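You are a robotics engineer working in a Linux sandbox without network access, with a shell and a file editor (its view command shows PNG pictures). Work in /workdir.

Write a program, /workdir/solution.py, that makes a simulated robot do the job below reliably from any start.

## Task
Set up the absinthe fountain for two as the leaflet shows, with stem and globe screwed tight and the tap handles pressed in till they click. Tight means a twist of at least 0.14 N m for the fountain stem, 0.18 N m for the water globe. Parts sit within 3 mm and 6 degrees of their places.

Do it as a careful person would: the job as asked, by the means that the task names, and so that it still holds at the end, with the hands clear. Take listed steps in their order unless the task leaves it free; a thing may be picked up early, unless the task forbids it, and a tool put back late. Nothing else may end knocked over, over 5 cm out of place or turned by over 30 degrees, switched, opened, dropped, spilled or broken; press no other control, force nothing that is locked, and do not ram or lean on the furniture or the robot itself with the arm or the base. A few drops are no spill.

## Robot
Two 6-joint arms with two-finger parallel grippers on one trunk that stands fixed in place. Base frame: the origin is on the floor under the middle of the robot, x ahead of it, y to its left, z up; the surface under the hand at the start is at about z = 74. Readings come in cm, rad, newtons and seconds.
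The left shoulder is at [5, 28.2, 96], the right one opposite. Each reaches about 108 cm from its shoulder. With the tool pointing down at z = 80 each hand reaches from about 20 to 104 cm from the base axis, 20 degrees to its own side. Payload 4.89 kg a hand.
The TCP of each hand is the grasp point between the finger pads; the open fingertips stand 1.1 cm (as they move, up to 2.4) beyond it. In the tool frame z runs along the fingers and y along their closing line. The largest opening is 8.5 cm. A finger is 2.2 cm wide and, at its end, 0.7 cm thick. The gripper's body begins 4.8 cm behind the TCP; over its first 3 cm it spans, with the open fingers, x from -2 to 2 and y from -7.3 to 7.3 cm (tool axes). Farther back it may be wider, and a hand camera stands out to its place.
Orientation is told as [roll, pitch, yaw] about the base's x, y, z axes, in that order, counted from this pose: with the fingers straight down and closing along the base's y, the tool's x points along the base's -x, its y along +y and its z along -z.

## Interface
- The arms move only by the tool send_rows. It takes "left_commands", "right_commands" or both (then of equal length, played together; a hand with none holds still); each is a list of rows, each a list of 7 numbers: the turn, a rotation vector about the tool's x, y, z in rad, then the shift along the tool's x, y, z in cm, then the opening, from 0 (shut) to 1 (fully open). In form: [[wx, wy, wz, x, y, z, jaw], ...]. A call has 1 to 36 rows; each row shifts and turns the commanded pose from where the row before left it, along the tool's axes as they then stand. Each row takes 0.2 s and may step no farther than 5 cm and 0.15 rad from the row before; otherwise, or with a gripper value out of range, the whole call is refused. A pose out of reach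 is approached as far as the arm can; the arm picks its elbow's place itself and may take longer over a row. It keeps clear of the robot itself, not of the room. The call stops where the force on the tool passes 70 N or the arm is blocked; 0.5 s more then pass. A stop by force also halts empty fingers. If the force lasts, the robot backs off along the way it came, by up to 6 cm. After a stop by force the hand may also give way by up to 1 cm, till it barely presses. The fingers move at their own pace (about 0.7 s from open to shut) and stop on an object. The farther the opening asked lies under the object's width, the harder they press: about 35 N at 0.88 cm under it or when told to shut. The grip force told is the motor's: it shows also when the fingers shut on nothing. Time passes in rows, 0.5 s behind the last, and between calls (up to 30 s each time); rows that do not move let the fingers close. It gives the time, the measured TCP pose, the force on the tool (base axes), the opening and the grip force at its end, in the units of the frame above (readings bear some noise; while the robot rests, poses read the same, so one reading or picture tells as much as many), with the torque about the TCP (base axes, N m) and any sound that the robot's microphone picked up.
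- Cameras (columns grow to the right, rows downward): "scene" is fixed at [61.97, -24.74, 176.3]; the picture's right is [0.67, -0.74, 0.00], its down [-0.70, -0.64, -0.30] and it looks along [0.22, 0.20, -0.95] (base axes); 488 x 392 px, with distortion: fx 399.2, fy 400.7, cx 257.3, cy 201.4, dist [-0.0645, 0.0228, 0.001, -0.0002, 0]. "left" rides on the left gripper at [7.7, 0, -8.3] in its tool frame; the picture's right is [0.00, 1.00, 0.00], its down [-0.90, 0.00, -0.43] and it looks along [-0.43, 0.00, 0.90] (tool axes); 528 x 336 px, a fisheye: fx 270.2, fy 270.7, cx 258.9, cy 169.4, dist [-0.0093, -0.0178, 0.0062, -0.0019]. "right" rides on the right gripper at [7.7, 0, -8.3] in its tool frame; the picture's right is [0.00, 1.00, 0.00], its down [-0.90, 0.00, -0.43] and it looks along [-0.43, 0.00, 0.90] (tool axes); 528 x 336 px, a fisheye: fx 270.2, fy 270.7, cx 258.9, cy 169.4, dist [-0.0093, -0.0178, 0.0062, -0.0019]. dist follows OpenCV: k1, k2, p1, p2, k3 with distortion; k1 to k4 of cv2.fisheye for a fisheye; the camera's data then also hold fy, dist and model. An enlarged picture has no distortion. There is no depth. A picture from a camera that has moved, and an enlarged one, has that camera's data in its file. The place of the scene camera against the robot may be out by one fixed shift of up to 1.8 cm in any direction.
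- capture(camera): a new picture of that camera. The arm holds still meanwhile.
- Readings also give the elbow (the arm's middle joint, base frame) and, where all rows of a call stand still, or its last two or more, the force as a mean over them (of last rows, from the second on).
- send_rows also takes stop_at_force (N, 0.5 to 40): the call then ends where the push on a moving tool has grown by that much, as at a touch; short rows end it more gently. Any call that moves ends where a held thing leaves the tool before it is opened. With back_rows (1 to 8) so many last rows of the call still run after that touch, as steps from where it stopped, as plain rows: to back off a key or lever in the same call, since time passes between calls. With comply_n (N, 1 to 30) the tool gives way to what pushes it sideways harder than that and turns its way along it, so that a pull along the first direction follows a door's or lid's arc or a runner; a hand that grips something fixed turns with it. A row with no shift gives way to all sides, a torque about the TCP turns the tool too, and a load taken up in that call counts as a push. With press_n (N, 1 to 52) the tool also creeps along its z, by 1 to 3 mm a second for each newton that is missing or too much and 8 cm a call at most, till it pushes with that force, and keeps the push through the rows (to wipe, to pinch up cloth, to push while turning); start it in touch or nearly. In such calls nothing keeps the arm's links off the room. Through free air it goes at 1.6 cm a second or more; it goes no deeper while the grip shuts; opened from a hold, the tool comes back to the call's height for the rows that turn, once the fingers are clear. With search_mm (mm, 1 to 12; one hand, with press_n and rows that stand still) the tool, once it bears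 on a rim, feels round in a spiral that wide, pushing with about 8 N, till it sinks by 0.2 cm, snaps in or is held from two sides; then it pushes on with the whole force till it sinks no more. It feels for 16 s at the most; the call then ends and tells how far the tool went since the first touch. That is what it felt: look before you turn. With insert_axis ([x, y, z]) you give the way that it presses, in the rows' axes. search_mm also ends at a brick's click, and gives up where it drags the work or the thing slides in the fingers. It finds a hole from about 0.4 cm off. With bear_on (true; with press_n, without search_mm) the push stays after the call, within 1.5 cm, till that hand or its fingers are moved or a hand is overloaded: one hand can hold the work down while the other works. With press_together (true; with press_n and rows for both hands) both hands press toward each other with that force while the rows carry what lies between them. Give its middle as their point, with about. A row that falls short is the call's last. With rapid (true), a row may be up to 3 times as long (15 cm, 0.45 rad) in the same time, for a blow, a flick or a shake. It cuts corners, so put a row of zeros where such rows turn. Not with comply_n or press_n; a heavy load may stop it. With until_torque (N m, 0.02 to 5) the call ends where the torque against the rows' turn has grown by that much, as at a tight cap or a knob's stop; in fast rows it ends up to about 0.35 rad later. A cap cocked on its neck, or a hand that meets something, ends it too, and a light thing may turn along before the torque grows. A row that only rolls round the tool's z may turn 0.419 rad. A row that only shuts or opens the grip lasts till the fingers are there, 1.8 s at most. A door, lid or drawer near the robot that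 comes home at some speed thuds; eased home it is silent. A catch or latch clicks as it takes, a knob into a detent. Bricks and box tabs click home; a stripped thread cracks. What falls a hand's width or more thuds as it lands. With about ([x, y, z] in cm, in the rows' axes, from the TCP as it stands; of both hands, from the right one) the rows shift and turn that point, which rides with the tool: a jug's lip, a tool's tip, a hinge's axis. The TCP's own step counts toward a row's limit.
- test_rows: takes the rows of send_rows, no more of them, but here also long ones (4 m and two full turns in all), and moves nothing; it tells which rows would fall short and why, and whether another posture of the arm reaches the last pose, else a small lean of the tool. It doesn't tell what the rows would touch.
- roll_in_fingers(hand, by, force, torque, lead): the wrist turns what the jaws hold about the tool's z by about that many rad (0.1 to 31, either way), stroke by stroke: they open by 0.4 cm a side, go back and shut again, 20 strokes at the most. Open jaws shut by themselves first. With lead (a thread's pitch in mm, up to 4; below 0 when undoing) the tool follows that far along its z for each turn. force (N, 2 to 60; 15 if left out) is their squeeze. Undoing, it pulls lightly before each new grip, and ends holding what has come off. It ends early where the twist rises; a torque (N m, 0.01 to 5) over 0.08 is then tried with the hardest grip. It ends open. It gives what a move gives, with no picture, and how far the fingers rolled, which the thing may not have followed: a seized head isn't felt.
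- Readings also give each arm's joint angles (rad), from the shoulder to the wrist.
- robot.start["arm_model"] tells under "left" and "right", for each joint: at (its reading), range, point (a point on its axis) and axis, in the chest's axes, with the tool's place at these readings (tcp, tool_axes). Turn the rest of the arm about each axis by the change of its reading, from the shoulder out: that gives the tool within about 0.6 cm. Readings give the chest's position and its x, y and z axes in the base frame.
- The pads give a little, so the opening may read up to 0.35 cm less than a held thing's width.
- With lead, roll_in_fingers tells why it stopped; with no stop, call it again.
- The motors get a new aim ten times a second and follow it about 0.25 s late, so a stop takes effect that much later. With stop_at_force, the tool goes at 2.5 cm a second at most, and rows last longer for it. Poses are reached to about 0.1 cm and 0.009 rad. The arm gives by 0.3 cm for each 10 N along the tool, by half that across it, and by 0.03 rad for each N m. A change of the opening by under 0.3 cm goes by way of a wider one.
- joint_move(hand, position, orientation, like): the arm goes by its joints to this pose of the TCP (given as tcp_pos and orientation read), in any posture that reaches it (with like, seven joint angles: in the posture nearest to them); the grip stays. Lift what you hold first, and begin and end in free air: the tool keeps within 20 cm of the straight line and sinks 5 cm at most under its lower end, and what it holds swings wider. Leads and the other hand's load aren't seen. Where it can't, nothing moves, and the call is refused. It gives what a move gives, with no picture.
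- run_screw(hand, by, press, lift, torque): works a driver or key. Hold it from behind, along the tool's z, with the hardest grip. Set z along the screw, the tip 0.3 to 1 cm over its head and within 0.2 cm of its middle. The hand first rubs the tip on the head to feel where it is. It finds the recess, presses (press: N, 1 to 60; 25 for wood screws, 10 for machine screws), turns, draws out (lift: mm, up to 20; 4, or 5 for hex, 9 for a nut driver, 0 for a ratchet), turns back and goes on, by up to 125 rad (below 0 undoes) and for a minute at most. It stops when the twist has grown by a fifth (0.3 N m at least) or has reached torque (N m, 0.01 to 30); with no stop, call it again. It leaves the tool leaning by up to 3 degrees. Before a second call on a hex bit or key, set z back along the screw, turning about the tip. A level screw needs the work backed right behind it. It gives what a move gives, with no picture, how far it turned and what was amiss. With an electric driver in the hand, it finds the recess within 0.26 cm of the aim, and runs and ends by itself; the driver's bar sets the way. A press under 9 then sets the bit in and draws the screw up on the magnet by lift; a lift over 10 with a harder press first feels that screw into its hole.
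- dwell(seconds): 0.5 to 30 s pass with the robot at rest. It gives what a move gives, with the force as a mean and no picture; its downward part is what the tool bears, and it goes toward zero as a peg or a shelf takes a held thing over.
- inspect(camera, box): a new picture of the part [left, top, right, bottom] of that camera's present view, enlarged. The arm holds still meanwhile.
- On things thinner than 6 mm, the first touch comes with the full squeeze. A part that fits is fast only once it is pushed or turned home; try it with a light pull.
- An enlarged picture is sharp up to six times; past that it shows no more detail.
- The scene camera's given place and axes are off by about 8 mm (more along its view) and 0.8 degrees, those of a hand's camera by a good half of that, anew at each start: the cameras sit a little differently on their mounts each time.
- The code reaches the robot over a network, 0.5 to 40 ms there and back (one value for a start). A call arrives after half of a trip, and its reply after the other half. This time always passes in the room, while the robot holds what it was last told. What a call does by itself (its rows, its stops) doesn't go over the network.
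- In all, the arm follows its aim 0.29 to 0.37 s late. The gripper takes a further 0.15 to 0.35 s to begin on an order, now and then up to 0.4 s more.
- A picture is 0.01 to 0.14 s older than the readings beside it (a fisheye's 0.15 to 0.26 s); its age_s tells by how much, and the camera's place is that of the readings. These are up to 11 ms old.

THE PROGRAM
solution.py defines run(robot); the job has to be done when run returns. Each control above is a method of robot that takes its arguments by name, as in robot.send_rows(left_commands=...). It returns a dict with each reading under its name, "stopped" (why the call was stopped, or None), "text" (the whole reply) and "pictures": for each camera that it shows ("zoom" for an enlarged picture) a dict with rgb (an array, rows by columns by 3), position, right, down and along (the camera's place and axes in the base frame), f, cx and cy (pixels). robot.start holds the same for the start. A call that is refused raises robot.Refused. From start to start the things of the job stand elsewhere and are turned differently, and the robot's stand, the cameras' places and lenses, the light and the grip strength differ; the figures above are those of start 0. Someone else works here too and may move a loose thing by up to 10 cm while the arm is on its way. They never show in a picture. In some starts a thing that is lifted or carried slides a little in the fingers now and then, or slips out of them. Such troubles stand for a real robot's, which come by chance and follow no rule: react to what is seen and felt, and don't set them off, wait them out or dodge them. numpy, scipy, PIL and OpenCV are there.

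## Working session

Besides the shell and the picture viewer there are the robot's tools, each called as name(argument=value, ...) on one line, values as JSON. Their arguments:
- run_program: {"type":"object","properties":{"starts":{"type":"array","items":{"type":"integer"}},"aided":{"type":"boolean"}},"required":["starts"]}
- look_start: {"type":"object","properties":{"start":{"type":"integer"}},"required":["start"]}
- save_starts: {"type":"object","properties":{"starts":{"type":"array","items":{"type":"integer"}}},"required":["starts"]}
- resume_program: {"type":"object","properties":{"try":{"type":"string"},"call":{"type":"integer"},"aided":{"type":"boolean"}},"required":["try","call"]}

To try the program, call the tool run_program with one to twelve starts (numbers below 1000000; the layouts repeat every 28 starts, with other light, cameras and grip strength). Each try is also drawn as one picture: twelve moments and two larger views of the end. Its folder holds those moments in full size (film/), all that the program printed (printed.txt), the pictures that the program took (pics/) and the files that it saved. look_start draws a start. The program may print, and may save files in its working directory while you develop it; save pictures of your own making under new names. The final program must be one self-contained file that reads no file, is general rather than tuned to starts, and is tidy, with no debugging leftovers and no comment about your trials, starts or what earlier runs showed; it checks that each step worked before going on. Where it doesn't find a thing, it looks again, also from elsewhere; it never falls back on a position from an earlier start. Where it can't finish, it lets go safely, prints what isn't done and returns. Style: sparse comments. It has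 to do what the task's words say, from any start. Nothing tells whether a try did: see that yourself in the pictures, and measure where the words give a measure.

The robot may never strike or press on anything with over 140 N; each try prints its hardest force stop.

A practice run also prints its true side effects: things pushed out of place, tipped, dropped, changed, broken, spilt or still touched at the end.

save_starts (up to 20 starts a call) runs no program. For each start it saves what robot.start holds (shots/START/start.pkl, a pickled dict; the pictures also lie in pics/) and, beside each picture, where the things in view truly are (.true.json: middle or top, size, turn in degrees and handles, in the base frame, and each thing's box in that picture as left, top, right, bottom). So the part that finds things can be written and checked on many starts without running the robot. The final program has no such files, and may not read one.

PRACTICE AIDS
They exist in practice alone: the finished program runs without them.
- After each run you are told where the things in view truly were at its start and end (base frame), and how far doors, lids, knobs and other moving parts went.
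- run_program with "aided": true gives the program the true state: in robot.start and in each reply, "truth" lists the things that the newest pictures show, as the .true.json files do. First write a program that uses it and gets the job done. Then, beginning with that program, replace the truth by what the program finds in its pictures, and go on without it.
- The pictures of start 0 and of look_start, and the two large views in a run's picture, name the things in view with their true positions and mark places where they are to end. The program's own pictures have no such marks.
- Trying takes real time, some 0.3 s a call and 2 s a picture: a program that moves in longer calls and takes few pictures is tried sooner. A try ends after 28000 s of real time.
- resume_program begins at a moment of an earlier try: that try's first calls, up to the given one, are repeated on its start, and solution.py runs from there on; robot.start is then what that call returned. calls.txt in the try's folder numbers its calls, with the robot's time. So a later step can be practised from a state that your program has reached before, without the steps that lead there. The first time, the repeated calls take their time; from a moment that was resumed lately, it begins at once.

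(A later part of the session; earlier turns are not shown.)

```bash
cd /workdir && cat src/j_hands.py
```

```text
# ---------------------------------------------------------------- taking, placing and fastening

IN_FINGERS = vec(0.4, 0.06, 0.4, 0.025, 0.12, 0.025)
IN_PLACE = vec(0.3, 0.3, 0.06, 0.004, 0.004, 0.02)
GIVE = 0.02
# How steeply the free hand's camera is to look down at a part, where a low view won't do.
DIPS = {"spoon": 0.8}
LEAD = 0.125 / (2 * math.pi)
# How far over its place a part may stop and yet have entered.
ENTERED = {"stem": 0.88, "bar": 0.35, "handle": 1.1, "globe": 0.8, "basket": 1.2, "lid": 0.3}
PECKS = [0 * UP] + [r * heading(a + 2 * r) for r in (0.1, 0.2, 0.3) for a in np.arange(5) * 0.8 * math.pi]


def take(rig, plan):
    world, hand, thing = rig.world, plan.hand, plan.thing
    arm = rig.arms[hand]
    arm.opening, arm.plan = plan.hold.open, plan
    planned = plan.start @ inv(plan.grip)
    rig.travel(hand, shifted(planned, plan.way_in))
    if measure(world, [rig.zoom(hand, thing.skin())], thing, freedom_of(thing)) < FAINT:
        raise Lost(thing, "is no longer where it was seen")
    plan.start = aligned(thing.T, plan.start, thing.shape)
    grasp = plan.start @ inv(plan.grip)
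    if norm(grasp[:3, 3] - planned[:3, 3]) > 1:
        raise Lost(thing, "has been shifted")
    if rig.line(hand, shifted(grasp, 0.05 * plan.way_in), 0.5, stop_at_force=4):
        rig.line(hand, shifted(grasp, plan.way_in))
        raise Trouble(f"the fingers met something on their way to the {thing.kind}")
    rig.settle(hand, apply(plan.grip, plan.hold.point), apply(plan.start, plan.hold.point), 0.09)
    if plan.hold.flush:
        lower(rig, hand, 0.6, 1.5)
    close_on(rig, plan)


def close_on(rig, plan):
    arm, thing, hold = rig.arms[plan.hand], plan.thing, plan.hold
    rig.jaws(plan.hand, hold.shut)
    if not hold.least < arm.width < hold.width + 0.35:
        let_go(rig, plan)
        raise Lost(thing, "was not between the fingers as planned")
    grip = inv(arm.T) @ aligned(thing.T, arm.T @ plan.grip, thing.shape)
    arm.load, arm.grip = thing, shifted(grip, vec(0, -apply(grip, hold.point)[1], 0))
    arm.swing = 0.4 if lift_of(thing) > LIFT else 0.0


def release(rig, plan):
    arm = rig.arms[plan.hand]
    arm.load = None
    if arm.opening != plan.hold.open:
        rig.jaws(plan.hand, plan.hold.open)
        arm.aim = arm.T


def let_go(rig, plan):
    world, hand = rig.world, plan.hand
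    arm = rig.arms[hand]
    release(rig, plan)
    way = ways_out(world, hand, arm.T[None], arm.opening, world.touching(plan.thing))[0][0]
    if rig.shift(hand, way, 0.5, stop_at_force=2.5):
        rig.jaws(hand, min(arm.opening + 1, FULL_OPENING))
        rig.shift(hand, way + 2 * UP, 0.5, stop_at_force=5)


def lift(rig, plan):
    if rig.shift(plan.hand, lift_of(plan.thing) * UP, 0.4, stop_at_force=12):
        raise Trouble(f"the {plan.thing.kind} does not come away")


def watch(rig, hand, target, skip, dip=0.35, again=False):
    """Takes a hand to where its camera sees a point from the side of the other camera, or of its own last view."""
    eye = (rig.arms[hand if again else other(hand)].T @ MOUNT)[None, :3, 3]
    return any(vantage(rig, rig.world.but(arms_apart=apart), hand, target, (24, 32, 42, 54, 68), dip, eye, skip)
               for apart in (7, 3))


def close_ups(rig, thing, support):
    near = [] if support is None else support.skin()
    near = [p for p in near if norm(p - thing.middle()) < thing.shape.radius + 7]
    return [rig.zoom(hand, np.vstack([thing.skin(), *near])) for hand in HANDS]


def measure_support(world, views, support):
    """Measures what a part goes on, and makes the pictures agree on it. One picture alone tells no depth."""
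    before, shown = support.T, np.array([len(outline(world, view, support)[0]) for view in views])
    x, y, _ = support.middle() - views[shown.argmax()].T[:3, 3]
    freedom = IN_PLACE * vec(1 if shown.min() > 0.2 * shown.max() else 0.03, 1, 1, 1, 1, 1)
    share = measure(world, views, support, freedom, pose(support.middle(), rot_z(math.atan2(y, x))), 0.2)
    if support.kind == "base":
        carry_along(world, before)
    if share < FAINT:
        raise Lost(support, "is no longer at its place")
    for view in views:
        register(world, view, support)


def measure_load(rig, hand, support):
    """Finds how the held thing sits in the fingers, and where the thing under it stands."""
    arm = rig.arms[hand]
    thing, views = arm.load, close_ups(rig, arm.load, support)
    if support is not None:
        measure_support(rig.world, views, support)
    frame = arm.T @ pose(arm.pinch())
    step = 0.4 / max(norm(thing.middle() - frame[:3, 3]), 1)
    share = measure(rig.world, views, thing, IN_FINGERS, frame, swings=np.arange(step, 0.25 + arm.swing, step))
    if share > FAINT:
        arm.grip, arm.swing = inv(arm.T) @ thing.T, 0.0
    elif support is not None:
        raise Trouble(f"the {thing.kind} does not show as it should in the fingers")


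def carry(rig, hand, goal, height, support=None):
    """Takes the load to a height over a goal and looks at it there; again, if it has pivoted on the way."""
    arm = rig.arms[hand]
    for _ in range(3):
        grip = arm.grip
        rig.travel(hand, shifted(goal @ inv(grip), height * UP))
        watch(rig, other(hand), goal[:3, 3] + height * UP, [support], DIPS.get(arm.load.kind, 0.35))
        measure_load(rig, hand, support)
        if angle_between(grip, arm.grip) < 0.14:
            break
        go_home(rig, [other(hand)])
        goal = best_turn(rig.world.but(margin=0.15), arm, goal, height)


def hold_over(rig, hand, goal, height):
    arm = rig.arms[hand]
    thing = arm.load
    T = shifted(aligned(goal, thing.T, thing.shape), height * UP)
    if rig.line(hand, shifted(T @ inv(arm.grip), arm.aim[:3, 3] - arm.T[:3, 3]), 0.5, stop_at_force=5):
        raise Trouble(f"the {thing.kind} met something over its place")
    rig.settle(hand, arm.grip[:3, 3], T[:3, 3], 0.05)


def offset(thing, goal):
    return thing.middle() - apply(goal, thing.shape.middle)


def lower(rig, hand, depth, force):
    count, aim = max(1, math.ceil(depth / 0.09)), rig.arms[hand].aim
    way = [shifted(aim, -UP * depth * k / count) for k in range(1, count + 1)]
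    return rig.follow({hand: way}, stop_at_force=force)


def give(arm, push=None):
    """The shift that relieves the hand of sideways force and, if asked, leaves it pushing down with that force."""
    excess, z = arm.force * [1, 1, 0] if push is None else arm.force - push * UP, arm.T[:3, 2]
    return GIVE * (0.6 * excess + (excess @ z) * z)


def bed(rig, hand, goal):
    """Lowers the held part till it bears on something or hangs where it is let go; returns its height over goal."""
    arm = rig.arms[hand]
    thing, left = arm.load, np.inf
    floor = RELEASE.get(thing.kind, -0.3)
    for _ in range(6):
        stopped = lower(rig, hand, offset(thing, goal)[2] - floor, 3)
        before, left = left, offset(thing, goal)[2]
        if not stopped or before - left < 0.08 or left < max(floor, 0) + 0.12:
            break
        rig.follow({hand: [shifted(arm.aim, give(arm) + 0.05 * UP)]})
    return left


def insert(rig, hand, place):
    """Feels round for the stud or the hole."""
    kind, entry = place.kind, ENTRY[place.kind]
    for n, peck in enumerate(PECKS):
        if n % 5 == 1:
            watch(rig, other(hand), place.goal()[:3, 3] + entry * UP, [place.on.thing], again=True)
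            measure_load(rig, hand, place.on.thing)
        hold_over(rig, hand, shifted(place.goal(), peck), entry + 0.35)
        left = bed(rig, hand, place.goal())
        if left < ENTERED[kind]:
            return
        rig.shift(hand, (entry + 0.45 - min(left, entry + 0.2)) * UP, 0.3)
    raise Trouble(f"the {kind} does not go down onto its place")


def lay(rig, hand, place):
    """Lowers the part, and does so again with an allowance where the hand strays on its way down."""
    thing, allowance = rig.arms[hand].load, place.allowance
    for n in range(4):
        hold_over(rig, hand, shifted(place.goal(), allowance), 0.35)
        if bed(rig, hand, place.goal()) > 0.35:
            raise Trouble(f"the {thing.kind} does not go down onto its place")
        stray = (thing.T - place.goal())[:3, 3] * [1, 1, 0] - place.allowance
        if norm(stray) < 0.08 + 0.03 * n:
            break
        allowance = allowance - 0.6 * stray


def put(rig, plan, place):
    hand, thing, entry = plan.hand, plan.thing, ENTRY.get(place.kind, 0)
    goal = aligned(place.goal(), plan.goal, thing.shape)
    carry(rig, hand, goal, entry + HOVER + RELEASE.get(thing.kind, 0), place.on.thing)
    hold_over(rig, hand, place.goal(), entry + 0.6)
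    measure_load(rig, hand, place.on.thing)
    (insert if entry else lay)(rig, hand, place)


def set_down(rig, plan, goal):
    hand, thing = plan.hand, plan.thing
    if norm(offset(thing, goal)[:2]) > 0.5 or angle_between(aligned(goal, thing.T, thing.shape), thing.T) > 0.1:
        go_home(rig, [other(hand)])
        carry(rig, hand, goal, LIFT)
        hold_over(rig, hand, goal, 1.4)
    lower(rig, hand, offset(thing, goal)[2] + 0.4, 2.5)
    let_go(rig, plan)


def put_aside(rig, plan):
    """Stands the held thing on a free spot or puts it back; failing both, lowers it where it is."""
    arm, thing = rig.arms[plan.hand], plan.thing
    goals = [pose(spot, rot_z(yaw_of(plan.start))) for spot in free_spots(rig.world, thing, 3)]
    goals.insert(len(goals) if thing.kind in TWIST or tilt_of(plan.start) > 0.3 else 0, plan.start)
    go_home(rig, [other(plan.hand)])
    for goal in goals:
        try:
            return set_down(rig, plan, goal if goal is plan.start else best_turn(rig.world, arm, goal, LIFT))
        except Trouble:
            if arm.load is None:
                raise
    lower(rig, plan.hand, thing.skin()[:, 2].min() - TABLE_Z + 0.5, 2.5)
    let_go(rig, plan)


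def tighten(rig, plan, axis, arc, twists):
    """Turns on by small steps, bearing down so that the base stays, and notes the twists that it meets."""
    arm, first = rig.arms[plan.hand], len(twists)
    for _ in range(round(arc / 0.035)):
        rig.follow({plan.hand: [turned(shifted(arm.aim, give(arm, 9)), -0.035 * UP, axis)]}, still=0)
        twists.append(arm.torque[2] + np.cross(arm.T[:3, 3] - axis, arm.force)[2] / 100)
        if is_tight(plan.thing, twists) or (len(twists) > first + 3 and max(twists[-4:]) < 0.07):
            break


def is_tight(thing, twists):
    least, wanted = TWIST[thing.kind]
    return max(twists) > wanted or sum(twist > 1.25 * least for twist in twists) > 12


def screw(rig, plan, goal, least_arc):
    """Turns the part clockwise, stroke by stroke, following its thread down. Returns whether it got tight:
    with less room than least_arc it is only started on its thread."""
    hand, thing = plan.hand, plan.thing
    arm = rig.arms[hand]
    first, pinch, sink = arm.T, arm.pinch(), max(offset(thing, goal)[2], 0)
    arc, skew, twists = free_arc(rig.world, arm, apply(first, pinch)), 0 * UP, [0.0]
    for _ in range(math.ceil(50 / arc) if arc else 0):
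        start, seated = shifted(arm.aim, give(arm)), twists[-1] > 0.12
        axis, drop = apply(start, pinch), min(LEAD * arc, sink) * UP
        if not seated:
            way = [shifted(turned(start, -s * arc * UP, axis), s * (skew - drop)) for s in eased(arc, 0.085, 0.02)]
            seated = rig.follow({hand: way}, until_torque=0.11)
        if seated:
            tighten(rig, plan, apply(arm.T, pinch), arc - yaw_of(first @ inv(arm.T)), twists)
        else:
            skew = skew + give(arm)
        if is_tight(thing, twists) or arc < least_arc:
            return is_tight(thing, twists)
        release(rig, plan)
        turn = yaw_of(first @ inv(arm.T))
        first, sink = shifted(first, -min(LEAD * turn, sink) * UP), max(sink - LEAD * turn, 0)
        axis = apply(first, pinch)
        rig.follow({hand: [turned(first, (s - 1) * turn * UP, axis) for s in eased(turn, 0.14, 0.05)]})
        rig.settle(hand, pinch, axis, 0.12, 2)
        close_on(rig, plan)
    return False


def press(rig, plan):
    """Pushes the handle down till it clicks; a fresh grip frees one that is held askew."""
    arm = rig.arms[plan.hand]
    for n in range(3):
        if n and not rig.latched:
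            close_on(rig, plan)
        for push in (6, 8, 10, 10 + 6 * n, 10 + 6 * n):
            if not rig.latched:
                rig.follow({plan.hand: [shifted(arm.aim, give(arm, push))]}, still=3)
        release(rig, plan)
```

```bash
cd /workdir && cat src/e_world.py
```

```text
# ---------------------------------------------------------------- the room, and ways through it

TABLE_SIZE = vec(70, 106)
ROOMY = 2.5
# The room that a grip needs, and the least that will do where no grip has that.
MARGINS = (0.4, 0.05)
# Ways up and back from the ends of a route.
RETREATS = (4, 0), (9, 0), (16, 0), (28, 0), (0, 6), (0, 13), (4, 7), (10, 12), (20, 14), (32, 20), (4, 24)


class Thing:
    def __init__(self, kind, T):
        self.kind, self.shape, self.T = kind, SHAPES[kind], T
        self.placed = False

    def middle(self):
        return apply(self.T, self.shape.middle)

    def lies(self):
        return tilt_of(self.T) > 0.3

    def skin(self):
        return apply(self.T, self.shape.skin)

    def distance(self, P, limit):
        return self.shape.distance((P - self.T[:3, 3]) @ self.T[:3, :3], limit)


class Arm:
    """aim: the commanded pose; load: the held thing; grip: its pose in the tool frame; plan: how it was taken;
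    swing: how far it may have pivoted between the pads."""

    def __init__(self, hand):
        self.hand, self.mount = hand, MOUNT
        self.T = self.aim = self.force = self.torque = self.load = self.grip = self.plan = None
        self.opening = self.width = FULL_OPENING
        self.swing, self.filled = 0.0, (None, None, None)

    def gape(self):
        return self.opening if self.load is None else self.width

    def carried(self):
        """Points on the load, in the tool frame."""
        if self.load is None:
            return None
        grips = [turned(self.grip, (0, a, 0), self.pinch()) for a in {-self.swing, 0, self.swing}]
        return np.vstack([apply(grip, self.load.shape.skin) for grip in grips])

    def pinch(self):
        return apply(self.grip, self.plan.hold.point)

    def joints(self):
        return joints_for(self.hand, self.T)[0]

    def bulk(self):
        """Centres and radii of balls round the whole arm."""
        if self.filled[0] is not self.T:
            balls = vec((0, 0, -12, 7), (6, 0, -10, 4), (0, 4, -5, 4), (0, -4, -5, 4), (0, 3, 0, 3), (0, -3, 0, 3))
            arm = arm_at(self.hand, self.joints()[None])[1][0]
            self.filled = self.T, np.vstack([arm, apply(self.T, balls[:, :3])]), np.r_[ARM_RADII, balls[:, 3]]
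        return self.filled[1:]

    def parts(self):
        return [*np.column_stack(self.bulk())[:len(ARM_RADII), None], *gripper_parts(self.T, self.width)]


class World:
    """The table's frame has x toward its back wall and y toward its side wall."""

    def __init__(self):
        self.things, self.missing, self.table = [], [], None
        self.floor, self.arms_apart, self.margin, self.seed = TABLE_Z, 1.5, MARGINS[0], 0
        self.arms = {hand: Arm(hand) for hand in HANDS}

    def all(self, kind):
        return [t for t in self.things if t.kind == kind]

    def one(self, kind):
        return next(iter(self.all(kind)), None)

    def copy(self):
        world = copy.copy(self)
        world.things = [copy.copy(thing) for thing in self.things]
        return world

    def but(self, **changes):
        """The same things and arms, with other margins."""
        world = copy.copy(self)
        vars(world).update(changes)
        return world

    def standing(self):
        return [t for t in self.things if all(t is not arm.load for arm in self.arms.values())]

    def from_rim(self, P):
        """How far points lie inside the table's edge."""
        Q = apply(inv(self.table), P)[..., :2]
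        return np.minimum((TABLE_SIZE / 2 - np.abs(Q)).min(-1), (Q.sum(-1) + TABLE_SIZE.sum() / 2 - 7) / 1.41)

    def distance(self, P, limit, things=None, floor=True):
        """How far points are from the things and the table; exact only within each point's limit."""
        d = P[:, 2] - self.floor if floor else np.full(len(P), np.inf)
        low, high = P.T.copy() - limit, P.T.copy() + limit
        for thing in self.standing() if things is None else things:
            middle, half = thing.middle(), np.abs(thing.T[:3, :3]) @ (thing.shape.box[1] - thing.shape.middle) + 0.2
            near = np.flatnonzero(((low < (middle + half)[:, None]) & (high > (middle - half)[:, None])).all(0))
            if len(near):
                d[near] = np.minimum(d[near], thing.distance(P[near], limit[near]))
        return d

    def touching(self, thing):
        """The thing and those it stands on or against."""
        skin = thing.skin()
        return [thing] + [t for t in self.standing() if t is not thing and t.distance(skin, 0.4).min() < 0.4]

    def slack(self, hand, q, opening, skip=(), load=None, near=None):
        """Room left round arm, gripper and load (points in the tool frame), up to ROOMY, for each posture.
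        The pads need no room to speak of from the table and the near things."""
        T, arm = arm_at(hand, q)
        balls = gripper_balls(opening)
        grip = balls[:, :3] @ T[:, :3, :3].transpose(0, 2, 1) + T[:, None, :3, 3]
        P = np.concatenate([grip, arm], 1)
        radii = np.r_[balls[:, 3] + np.where(np.arange(len(balls)) < PAD_BALLS, 0.05, 0.2), ARM_RADII + 1]
        limit = np.tile(radii + ROOMY, len(q))
        far = [t for t in self.standing() if t not in skip and t not in (near or ())]
        room = (self.distance(P.reshape(-1, 3), limit, far, near is None).reshape(len(q), -1) - radii).min(1)
        if near is not None:
            d = self.distance(P.reshape(-1, 3), limit, [t for t in near if t not in skip]).reshape(len(q), -1) - radii
            room = np.minimum(room, np.minimum(20 * d[:, :PAD_BALLS].min(1), 2 * d[:, PAD_BALLS:].min(1)))
        own = np.linalg.norm(arm[:, :7, None] - grip[:, None, -8:], axis=-1) - balls[-8:, 3]
        room = np.minimum(room, own.min((1, 2)) - 4)
        if load is not None:
            Q = load @ T[:, :3, :3].transpose(0, 2, 1) + T[:, None, :3, 3]
            d = self.distance(Q.reshape(-1, 3), np.full(Q.size // 3, ROOMY), far)
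            room = np.minimum(room, d.reshape(len(q), -1).min(1) - 0.1)
            P, radii = np.concatenate([P, Q[:, ::8]], 1), np.r_[radii, np.ones(Q[:, ::8].shape[1])]
        P, radii = P[:, PAD_BALLS - 1:], radii[PAD_BALLS - 1:]
        for normal, wall in zip(self.table[:3, :2].T, TABLE_SIZE / 2 + [1.5, 0]):
            wall = max(wall + normal @ self.table[:3, 3], normal @ arm_foot(hand) + 9.5)
            room = np.minimum(room, 2.5 * (wall - P @ normal - radii).min(1))
        centres, sizes = self.arms[other(hand)].bulk()
        apart = (distance.cdist(centres, P.reshape(-1, 3)) - sizes[:, None]).min(0).reshape(len(q), -1) - radii
        return np.minimum(np.minimum(room, apart.min(1) - self.arms_apart), ROOMY)

    def in_sight(self, hand, eyes, target, skip):
        """Whether no thing, nor the other arm, stands between the eyes and a point."""
        P = (target + (eyes - target)[:, None] * np.linspace(0.08, 0.9, 24)[:, None]).reshape(-1, 3)
        d = self.distance(P, np.ones(len(P)), [t for t in self.standing() if t not in skip], floor=False)
        balls = np.vstack(self.arms[other(hand)].parts()[:len(ARM_RADII)] + self.arms[other(hand)].parts()[-8:])
        d = np.minimum(d, (distance.cdist(P, balls[:, :3]) - balls[:, 3]).min(1))
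        return d.reshape(len(eyes), -1).min(1) > 0.5

    def viewpoints(self, hand, target, ranges, skip=(), pitches=range(-20, 65, 12), rolls=(0,)):
        """Free tool poses from which the hand's camera sees a point clear of the fingers."""
        arm = self.arms[hand]
        sight = rot([0, -0.52, 0]) @ UP
        poses = np.array([pose(target - R @ (MOUNT[:3, 3] + far * sight), R) for far in ranges for pitch in pitches
                          for azimuth in range(-180, 180, 15) for roll in rolls
                          for R in [tool_axes(rad(azimuth), rad(pitch), rad(roll))]])
        q = joints_for(hand, poses)
        keep = joint_room(q) > 0.15
        if keep.any():
            keep[keep] = self.slack(hand, q[keep], arm.gape(), load=arm.carried()) > ROOMY - 0.5
        if keep.any():
            keep[keep] = self.in_sight(hand, (poses[keep] @ MOUNT)[:, :3, 3], target, skip)
        return poses[keep], q[keep]

    def route(self, hand, start, goal, opening, load=None, skip=()):
        """Postures from one tool pose to another, joined by free straight moves of the joints."""
        ends = [start, goal]
        poses = list(ends)
        for T in ends:
            back = -unit(T[:3, 2] * [1, 1, 0] + [1e-3, 0, 0])
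            poses += [shifted(T, up * UP + out * back) for up, out in RETREATS]
            poses += [shifted(T, 5 * UP + 9 * side * np.cross(back, UP)) for side in (1, -1)]
        rng = np.random.default_rng(self.seed)
        for _ in range(70):
            bearing = rng.uniform(-1.1, 0.3) * side_of(hand)
            p = arm_foot(hand) + rng.uniform(45, 90) * heading(bearing) + rng.uniform(2, 34) * UP
            poses.append(pose(p, tool_axes(bearing + rng.normal(0, 0.7), rng.uniform(0, 1.1), rng.normal(0, 0.7))))
        q = joints_for(hand, np.array(poses))
        if np.isnan(q[:2]).any():
            return None
        q = q[np.r_[True, True, joint_room(q[2:]) > 0.05]]
        room = self.slack(hand, q, opening, skip, load)
        T = arm_at(hand, q)[0]

        def wanted(T):
            ramps = [room[k] + 0.25 * np.linalg.norm(T[:, :3, 3] - ends[k][:3, 3], axis=1) - 0.25 for k in (0, 1)]
            return np.minimum(np.minimum(*ramps), ROOMY - 0.5)

        keep = room >= wanted(T)
        q, T = q[keep], T[keep]
        cost = distance.cdist(T[:, :3, 3], T[:, :3, 3]) + 22 * distance.cdist(q, q) + 12
        free = set()
        for _ in range(250):
            before = csgraph.dijkstra(cost, indices=0, return_predecessors=True)[1]
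            if before[1] < 0:
                return None
            path = [1]
            while path[0]:
                path.insert(0, before[path[0]])
            for a, b in zip(path, path[1:]):
                if (a, b) not in free:
                    way = np.linspace(q[a], q[b], max(4, int(cost[a, b] / 2.2)))
                    if (self.slack(hand, way, opening, skip, load) < wanted(arm_at(hand, way)[0])).any():
                        cost[a, b] = cost[b, a] = 0
                        break
                    free.add((a, b))
            else:
                return q[path]
        return None
```

```bash
cd /workdir && ls runs/019_start20 | head -20; cat runs/019_start20/printed.txt; ls runs/019_start20/pics | wc -l; ls runs/019_start20/pics | tail -12; du -sh runs; df -h . | tail -1; cat tools/mk.sh; ls tools
```

```text
calls.txt
film
film.png
pics
printed.txt
solution.py
The fountain is set up.
478
778_zoom.json
778_zoom.png
779_zoom.json
779_zoom.png
780_zoom.json
780_zoom.png
781_zoom.json
781_zoom.png
782_zoom.json
782_zoom.png
783_zoom.json
783_zoom.png
729M	runs
/dev/vda        252G  2.3G   79G   3% /
#!/bin/bash
cd /workdir; cat src/*.py tools/ex5.py $1 > solution.py; python3 -m py_compile solution.py && wc -l solution.py
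dev.py
dropplan.py
ex2.py
ex3.py
ex4.py
ex5.py
ex6.py
ex_head.py
fake.py
mk.sh
mkworlds.py
mont.py
moves.py
pl1.py
pl3.py
refine.py
score.py
sheet.py
st.py
sv.py
sv2.py
svcache.py
track.py
truth.py
worlds.pk
```

```bash
cd /workdir && cat src/g_vision.py
```

```text
# ---------------------------------------------------------------- finding things and measuring their poses

def find_table(views):
    origin, side = vec(-30, -120), 240
    grid = np.dstack([*(np.indices((side, side)) + origin[:, None, None]), np.full((side, side), TABLE_Z)])
    blue, seen = np.zeros((2, side, side))
    for view in views:
        at, shows = view.pixels(view.project(grid))
        shows &= (grid - view.T[:3, 3]) @ view.T[:3, 2] > 5
        seen += shows
        blue += shows & view.layer(table_blue).ravel()[at]
    votes = np.where(blue > 0.3 * seen, 1, -0.3 * (seen > 0)).astype(np.float32)
    best = -np.inf, None
    for yaw in np.radians(np.arange(-130, 50)):
        R, c = rot_z(yaw)[:2, :2], vec(side, side) / 2
        M = np.c_[R[::-1, ::-1], c - R[::-1, ::-1] @ c]
        upright = cv2.warpAffine(votes, M, (side, side), flags=cv2.INTER_LINEAR | cv2.WARP_INVERSE_MAP)
        score = cv2.GaussianBlur(cv2.blur(upright, tuple(int(n) + 1 for n in TABLE_SIZE[::-1])), (0, 0), 1)
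        if score.max() > best[0]:
            p = R @ (np.unravel_index(score.argmax(), score.shape) - c) + c + origin
            best = score.max(), pose((*p, TABLE_Z), rot_z(yaw))
    return best[1] if best[0] > 0.35 else None


def resting(shape, tilt=(0, 0, 0), z=TABLE_Z):
    """The shape tilted and set down at height z, with its middle over the origin."""
    R = rot(tilt)
    return pose((*-(R @ shape.middle)[:2], z - (shape.skin @ R[2]).min()), R)


def sketch(shape, key):
    if key not in shape.sketches:
        azimuth, rise = key % 24 * math.pi / 12, (key // 24 - 5.5) * math.pi / 12
        P, D = shape.edges(shape.middle + 45 * (math.cos(rise) * heading(azimuth) + math.sin(rise) * UP))
        P, D = (P, D) if len(P) else (shape.middle[None], UP[None])
        pick = np.linspace(0, len(P) - 1, 56).astype(int)
        shape.sketches[key] = np.stack([P[pick], P[pick] + 0.1 * D[pick]]).reshape(-1, 3).astype(np.float32)
    return shape.sketches[key]


def edge_score(views, shape, R, p, slop):
    """How well the pictures' edges agree with the shape at each of many poses."""
    total, count = np.zeros(len(p)), np.full(len(p), 30.0)
    for view in views:
        eye = np.einsum("nji,nj->ni", R, view.T[:3, 3] - p) - shape.middle
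        rise = np.clip(np.arcsin(unit(eye)[:, 2]) * 12 / math.pi + 6, 0, 11).astype(int)
        keys, which = np.unique(np.round(np.arctan2(eye[:, 1], eye[:, 0]) * 12 / math.pi).astype(int) % 24 + 24 * rise,
                                return_inverse=True)
        sketches = np.array([sketch(shape, k) for k in keys])
        maps = view.layer(edge_maps, int(np.clip(round(slop * view.scale(p.mean(0))), 1, 12)))
        for k in range(0, len(p), 1500):
            part, C = slice(k, k + 1500), view.T[:3, :3]
            Q = sketches[which[part]] @ (R[part].transpose(0, 2, 1) @ C) + ((p[part] - view.T[:3, 3]) @ C)[:, None]
            uv, ahead = np.split(view.lens(Q), 2, 1)
            at, shows = view.pixels(uv)
            across = np.round(np.arctan2((uv - ahead)[..., 0], (ahead - uv)[..., 1]) * 8 / math.pi).astype(int) % 8
            total[part] += (maps[at, across] * shows).sum(1)
            count[part] += shows.sum(1)
    return total / count / 70


def covered(views, P, slop):
    """Whether hardly any picture shows bare table through the points."""
    through, seen = np.zeros((2, len(P)), int)
    for view in views:
        at, shows = view.pixels(view.project(P))
        through += shows & view.layer(bare_table, 1 + int(slop * view.scale(P.mean(0))))[at]
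        seen += shows
    return through <= 0.15 * seen


def well_seen(world, views, P):
    """Whether some picture shows the points steeply enough and with the table behind them."""
    seen = np.zeros(len(P), bool)
    for view in views:
        eye = view.T[:3, 3]
        behind = eye + (P - eye) * (eye[2] - TABLE_Z) / np.maximum(eye[2] - P[:, 2:], 0.1)
        seen |= view.pixels(view.project(P))[1] & (world.from_rim(behind) > 1.5) & (unit(eye - P)[:, 2] > 0.55)
    return seen


def candidates(world, views, kind, rest, cells, step, count, yaws=None):
    """The likeliest poses of a shape that rests over one of the cells, with their scores."""
    shape = SHAPES[kind]
    skin = apply(rest, shape.skin)
    upright = abs(rest[2, 2]) > 0.999
    reach = np.hypot(skin[:, 0], skin[:, 1]).max()
    if yaws is None:
        span = 2 * math.pi / (max(shape.turns, 1) if upright else 1)
        yaws = [0.0] if upright and not shape.turns else np.arange(0, span, min(1.2 * step / reach, 0.4))
    outer = skin[spread(skin, 12)]
    probes, slop = (apply(rest, shape.core), 0.8 + step / 2) if shape.core else (outer, 0.4 * step)
    anchors = cells + UP * min(apply(rest, shape.middle)[2], skin[:, 2].min() + 2.5)
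    cells = cells[covered(views, anchors, 1.5 if shape.core else step) & well_seen(world, views, anchors)]
    turns = np.array([rot_z(a) for a in yaws])
    cell, turn = (a.ravel() for a in np.indices((len(cells), len(yaws))))
    misses = np.zeros(len(cell))
    for k, point in enumerate(probes):
        if len(cell):
            misses = misses + ~covered(views, cells[cell] + (turns @ point)[turn], slop)
            keep = misses <= 0.15 * k + 0.5
            cell, turn, misses = cell[keep], turn[keep], misses[keep]
    for point in [*outer, apply(rest, shape.middle)]:
        if len(cell):
            P = cells[cell] + (turns @ point)[turn]
            keep = world.distance(P, np.full(len(P), 0.1), floor=False) > -0.1 - step / 2
            keep &= world.from_rim(P) > (-0.4 if world.one("base") else -3)
            cell, turn = cell[keep], turn[keep]
    if not len(cell):
        return []
    p, R = cells[cell], turns[turn]
    origin, R = p + R @ rest[:3, 3], R @ rest[:3, :3]
    score = edge_score(views, shape, R, origin, 0.6 * step)
    found = []
    while len(found) < count and score.max() > 0.1:
        k = score.argmax()
        found.append((score[k], pose(origin[k], R[k])))
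        alike = np.einsum("nij,ij->n", R, R[k]) > (1 if shape.turns < 2 and len(yaws) > 1 else -9)
        score[(np.linalg.norm(p - p[k], axis=1) < 0.4 * reach + 2 * step) & alike] = 0
    return found


def spread(P, count):
    """The numbers of some points that lie far apart."""
    chosen, far = [], np.linalg.norm(P - P.mean(0), axis=1)
    for _ in range(count):
        chosen.append(far.argmax())
        gap = np.linalg.norm(P - P[chosen[-1]], axis=1)
        far = np.minimum(far, gap) if len(chosen) > 1 else gap
    return chosen


def table_cells(world, step, centre=None, reach=0.0):
    """A grid over the part of the table that is not behind the leaflet."""
    P = apply(world.table, np.mgrid[-35:35:step, -53:53:step, 0:1].reshape(3, -1).T) * [1, 1, 0]
    keep = world.from_rim(P) > 0.5
    if centre is not None:
        keep &= np.linalg.norm(P[:, :2] - centre[:2], axis=1) < reach
    for leaflet in world.all("leaflet"):
        Q = apply(inv(leaflet.T), P)
        keep &= (Q[:, 1] < -0.5) | (np.abs(Q[:, 0]) > 22 + 0.15 * Q[:, 1])
    return P[keep]


def outline(world, view, thing):
    """The thing's edge points that this picture shows, in the thing's frame."""
    eye = view.T[:3, 3]
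    step = max(0.5 * thing.shape.step, 3 / view.scale(thing.middle()))
    P, D = thing.shape.edges(apply(inv(thing.T), eye), step)
    W = apply(thing.T, P)
    shows = view.pixels(view.project(W), np.linalg.norm(W - eye, axis=1))[1] & ((W - eye) @ view.T[:3, 2] > 1)
    P, D, W = P[shows], D[shows], W[shows]
    way = unit(eye - thing.middle())
    for blocker in world.things:
        ahead = (blocker.middle() - thing.middle()) @ way
        aside = norm(blocker.middle() - thing.middle() - max(ahead, 0) * way)
        if blocker is not thing and aside < blocker.shape.radius + thing.shape.radius and len(W):
            ways = np.arange(max(0.25, ahead - blocker.shape.radius - thing.shape.radius),
                             ahead + blocker.shape.radius + thing.shape.radius, 0.25 + 0.03 * blocker.shape.radius)
            probes = (W[:, None] + unit(eye - W)[:, None] * ways[:, None]).reshape(-1, 3)
            shows = (blocker.distance(probes, 0.05).reshape(len(W), -1) > 0).all(1)
            P, D, W = P[shows], D[shows], W[shows]
    return P, D


def match_edges(view, P, D, width):
    """For edge points: the way to the picture's edge in cm, how sure that is, and its gradient by the point."""
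    Q = (P - view.T[:3, 3]) @ view.T[:3, :3]
    uv = view.lens(Q)
    J = np.stack([view.lens(Q + 0.01 * e) - uv for e in np.eye(3)], -1) / 0.01
    t = np.einsum("nij,nj->ni", J, D @ view.T[:3, :3])
    scale = view.scale(P.mean(0))
    facing = np.linalg.norm(t, axis=1) > 0.15 * scale
    t = unit(t + 1e-9)
    n = t[:, ::-1] * [1, -1]
    sigma = max(width * scale, 1.0)
    blur = 0.8 * 2 ** int(np.clip(math.log2(sigma / 2.2), 0, 3))
    half = math.ceil(2.5 * sigma / blur) + 2
    offsets, sides = np.arange(-half, half + 1) * blur, vec(-2, 0, 2) * blur
    at = uv[:, None, None] + t[:, None, None] * sides[:, None, None] + n[:, None, None] * offsets[:, None]
    at = at.reshape(len(P), -1, 2).astype(np.float32)
    L = cv2.remap(view.layer(smooth, blur), at, None, cv2.INTER_LINEAR, borderMode=cv2.BORDER_REPLICATE)
    L = L.reshape(len(P), 3, -1, 3) / LEVELS
    across = np.linalg.norm((L[:, :, 2:] - L[:, :, :-2]).mean(1), axis=-1) / 3.46
    lengthwise = np.linalg.norm(L[:, 2, 1:-1] - L[:, 0, 1:-1], axis=-1) / 6.93
    a, b, c = across[:, :-2], across[:, 1:-1], across[:, 2:]
    d = offsets[2:-2] + blur * 0.5 * (a - c) / np.minimum(a - 2 * b + c, -1e-6)
    clear = np.maximum(b - 1.5 * lengthwise[:, 1:-1] - 0.006, 0) * ((b >= a) & (b >= c))
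    clear = clear / (clear + 0.025)
    k = np.arange(len(P)), (clear * np.exp(-0.5 * np.minimum((d / sigma) ** 2, 50))).argmax(1)
    sure = clear[k] * facing * view.pixels(uv, np.linalg.norm(Q, axis=1))[1]
    return np.where(sure > 0, d[k], 0) / scale, sure, np.einsum("ni,nij->nj", n, J) / scale, Q, sigma / scale


def narrowing(widest, finest=0.035):
    return [*np.geomspace(widest, finest, 2 + int(2.2 * math.log(widest / finest))), finest]


def edge_terms(view, thing, edges, width):
    """Weighted misses of a thing's edges, with their gradients by the camera's and the thing's small moves."""
    P = apply(thing.T, edges[0])
    miss, sure, g, Q, width = match_edges(view, P, edges[1] @ thing.T[:3, :3].T, width)
    noise = math.hypot(0.6 * width, 0.0015 * norm(thing.middle() - view.T[:3, 3]))
    weight = np.sqrt(sure / (1 + (miss / (1.2 * width)) ** 2) * min(1, 30 / len(P)))[:, None] / noise
    support = (sure * np.exp(-0.5 * (miss / (1.5 * width)) ** 2)).sum()
    return weight[:, 0] * miss, -weight * np.c_[g, np.cross(Q, g)], weight * (g @ view.T[:3, :3].T), P, support


def fit(world, views, thing, freedom, widest, frame=None):
    """Moves the thing onto its edges. freedom: how far it may shift and turn along and about the frame's axes.
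    Returns the share of its edges that the pictures bear out."""
    frame = pose(thing.middle()) if frame is None else frame
    start, x, share = thing.T, np.zeros(6), 0.0
    for k, width in enumerate(narrowing(widest)):
        if k in (0, 3):
            seen = [(view, edges) for view in views for edges in [outline(world, view, thing)] if len(edges[0]) > 5]
        A = np.diag(1 / np.square(freedom))
        b, support, count = -A @ x, 0.0, 10
        for view, edges in seen:
            miss, _, g, P, borne = edge_terms(view, thing, edges, width)
            J = np.c_[g @ frame[:3, :3], np.cross(P - frame[:3, 3], g) @ frame[:3, :3]]
            A, b, support, count = A + J.T @ J, b + J.T @ miss, support + borne, count + len(P)
        x, share = x + np.linalg.solve(A, b), support / count
        thing.T = frame @ pose(x[:3], rot(x[3:])) @ inv(frame) @ start
    return share


def measure(world, views, thing, freedom, frame=None, widest=0.3, swings=()):
    """Like fit, but where the match is poor it also starts from poses round the expected one.
    swings: turns about the frame's y to start from as well."""
    frame = pose(thing.middle()) if frame is None else frame
    strides = np.where(freedom > [0.25] * 3 + [0.1] * 3, [2 * widest] * 3 + [0.2] * 3, 0)
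    if thing.shape.turns == 0 and tilt_of(inv(frame) @ thing.T) < 0.2:
        strides[5] = 0
    axes = np.diag(strides)[strides > 0]
    diagonals = [a + sign * b for a, b in itertools.combinations(axes[:2], 2) for sign in (1, -1)]
    swings = np.outer(swings, np.eye(6)[4])
    start, best = thing.T, (0.0, 0.0, thing.T)
    for x in [np.zeros(6), *[sign * x for x in [*axes, *diagonals, *swings] for sign in (1, -1)]]:
        thing.T = frame @ pose(x[:3], rot(x[3:])) @ inv(frame) @ start
        share = fit(world, views, thing, freedom, widest, frame)
        if share > FAINT and share - 0.07 * x.any() > best[0]:
            best = share - 0.07 * x.any(), share, thing.T
        if share > PLAIN:
            break
    thing.T = best[2]
    return best[1]


def register(world, view, thing):
    """Shifts the picture's camera till the thing shows just where it is taken to be."""
    T = thing.T
    if fit(world, [view], thing, vec(0.15, 0.15, 0.15, 1e-4, 1e-4, 1e-4), 0.1) > FAINT:
        view.T = T @ inv(thing.T) @ view.T
    thing.T = T


FAINT, CLEAR, PLAIN = 0.23, 0.31, 0.5
FLAT, LYING = vec(3, 3, 0.02, 0.002, 0.002, 0.5), vec(3, 3, 0.1, 0.03, 0.03, 0.5)
LEANING = vec(1, 1, 1, 0.4, 0.4, 0.4)


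def leaning(world, views, guess):
    """The best match near a guess among poses of any tilt and height, with its score."""
    rng, shape, count = np.random.default_rng(0), guess.shape, 6000
    R, middle = guess.T[None, :3, :3], guess.middle()[None]
    outer, floors = shape.skin[spread(shape.skin, 14)] - shape.middle, [t for t in world.things if t.kind in FLOORS]
    for reach in (1.0, 0.5, 0.25):
        k = rng.integers(len(R), size=count)
        R = Rotation.from_rotvec(rng.normal(0, 2.2 * reach ** 1.5 / shape.radius, (count, 3))).as_matrix() @ R[k]
        middle = middle[k] + rng.normal(0, 0.6 * reach, (count, 3))
        P = (middle[:, None] + outer @ R.transpose(0, 2, 1)).reshape(-1, 3)
        depth = -world.but(floor=TABLE_Z).distance(P, np.zeros(len(P)), floors).reshape(count, -1).min(1)
        sunk = depth > 0.3 * reach
        score = edge_score(views, shape, R, middle - R @ shape.middle, 0.4 * reach) - sunk
        best = np.argsort(-score)[:60]
        R, middle = R[best], middle[best]
    things = [Thing(guess.kind, pose(middle[k] - R[k] @ shape.middle, R[k])) for k in range(0, 12, 3)]
    scores = [0.65 * fit(world, views, thing, LEANING, 0.25) + 0.35 * score.max() - 0.05 for thing in things]
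    return max(scores), things[np.argmax(scores)]


def calibrate(world, views, things, widest):
    """Fits the hand cameras' mounts, the scene camera's pose and the things' places to each other."""
    cameras = sorted({view.camera for view in views})
    spans = [vec(1.5, 1.5, 1.5, 0.02, 0.02, 0.02) if c == "scene" else vec(0.6, 0.6, 0.8, 0.012, 0.012, 0.012)
             for c in cameras]
    freedom = np.concatenate(spans + [FLAT] * len(things))
    x, starts = np.zeros(len(freedom)), [thing.T for thing in things]
    for k, view in enumerate(next(v for v in views if v.camera == c) for c in cameras):
        D = inv(view.told) @ view.T if view.tool is None else inv(MOUNT) @ world.arms[view.camera].mount
        x[6 * k:6 * k + 6] = *D[:3, 3], *rotvec(D[:3, :3])
    for k, width in enumerate(np.repeat(narrowing(widest), 2)):
        if k in (0, 6):
            seen = [(view, j, edges) for view in views for j, thing in enumerate(things)
                    for edges in [outline(world, view, thing)] if len(edges[0]) > 5]
        A = np.diag(1 / freedom ** 2)
        b = -A @ x
        for view, j, edges in seen:
            miss, by_camera, g, P, _ = edge_terms(view, things[j], edges, width)
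            J = np.c_[by_camera, g, np.cross(P - things[j].T[:3, 3], g)]
            columns = np.r_[6 * cameras.index(view.camera) + np.arange(6), 6 * (len(cameras) + j) + np.arange(6)]
            A[np.ix_(columns, columns)] += J.T @ J
            b[columns] += J.T @ miss
        x = x + np.linalg.solve(A, b)
        moves = [pose(part[:3], rot(part[3:])) for part in x.reshape(-1, 6)]
        for view in views:
            D = moves[cameras.index(view.camera)]
            if view.tool is None:
                view.T = view.told @ D
            else:
                world.arms[view.camera].mount = MOUNT @ D
                view.T = view.tool @ MOUNT @ D
        for thing, T, D in zip(things, starts, moves[len(cameras):]):
            thing.T = pose(T[:3, 3] + D[:3, 3], D[:3, :3] @ T[:3, :3])
```

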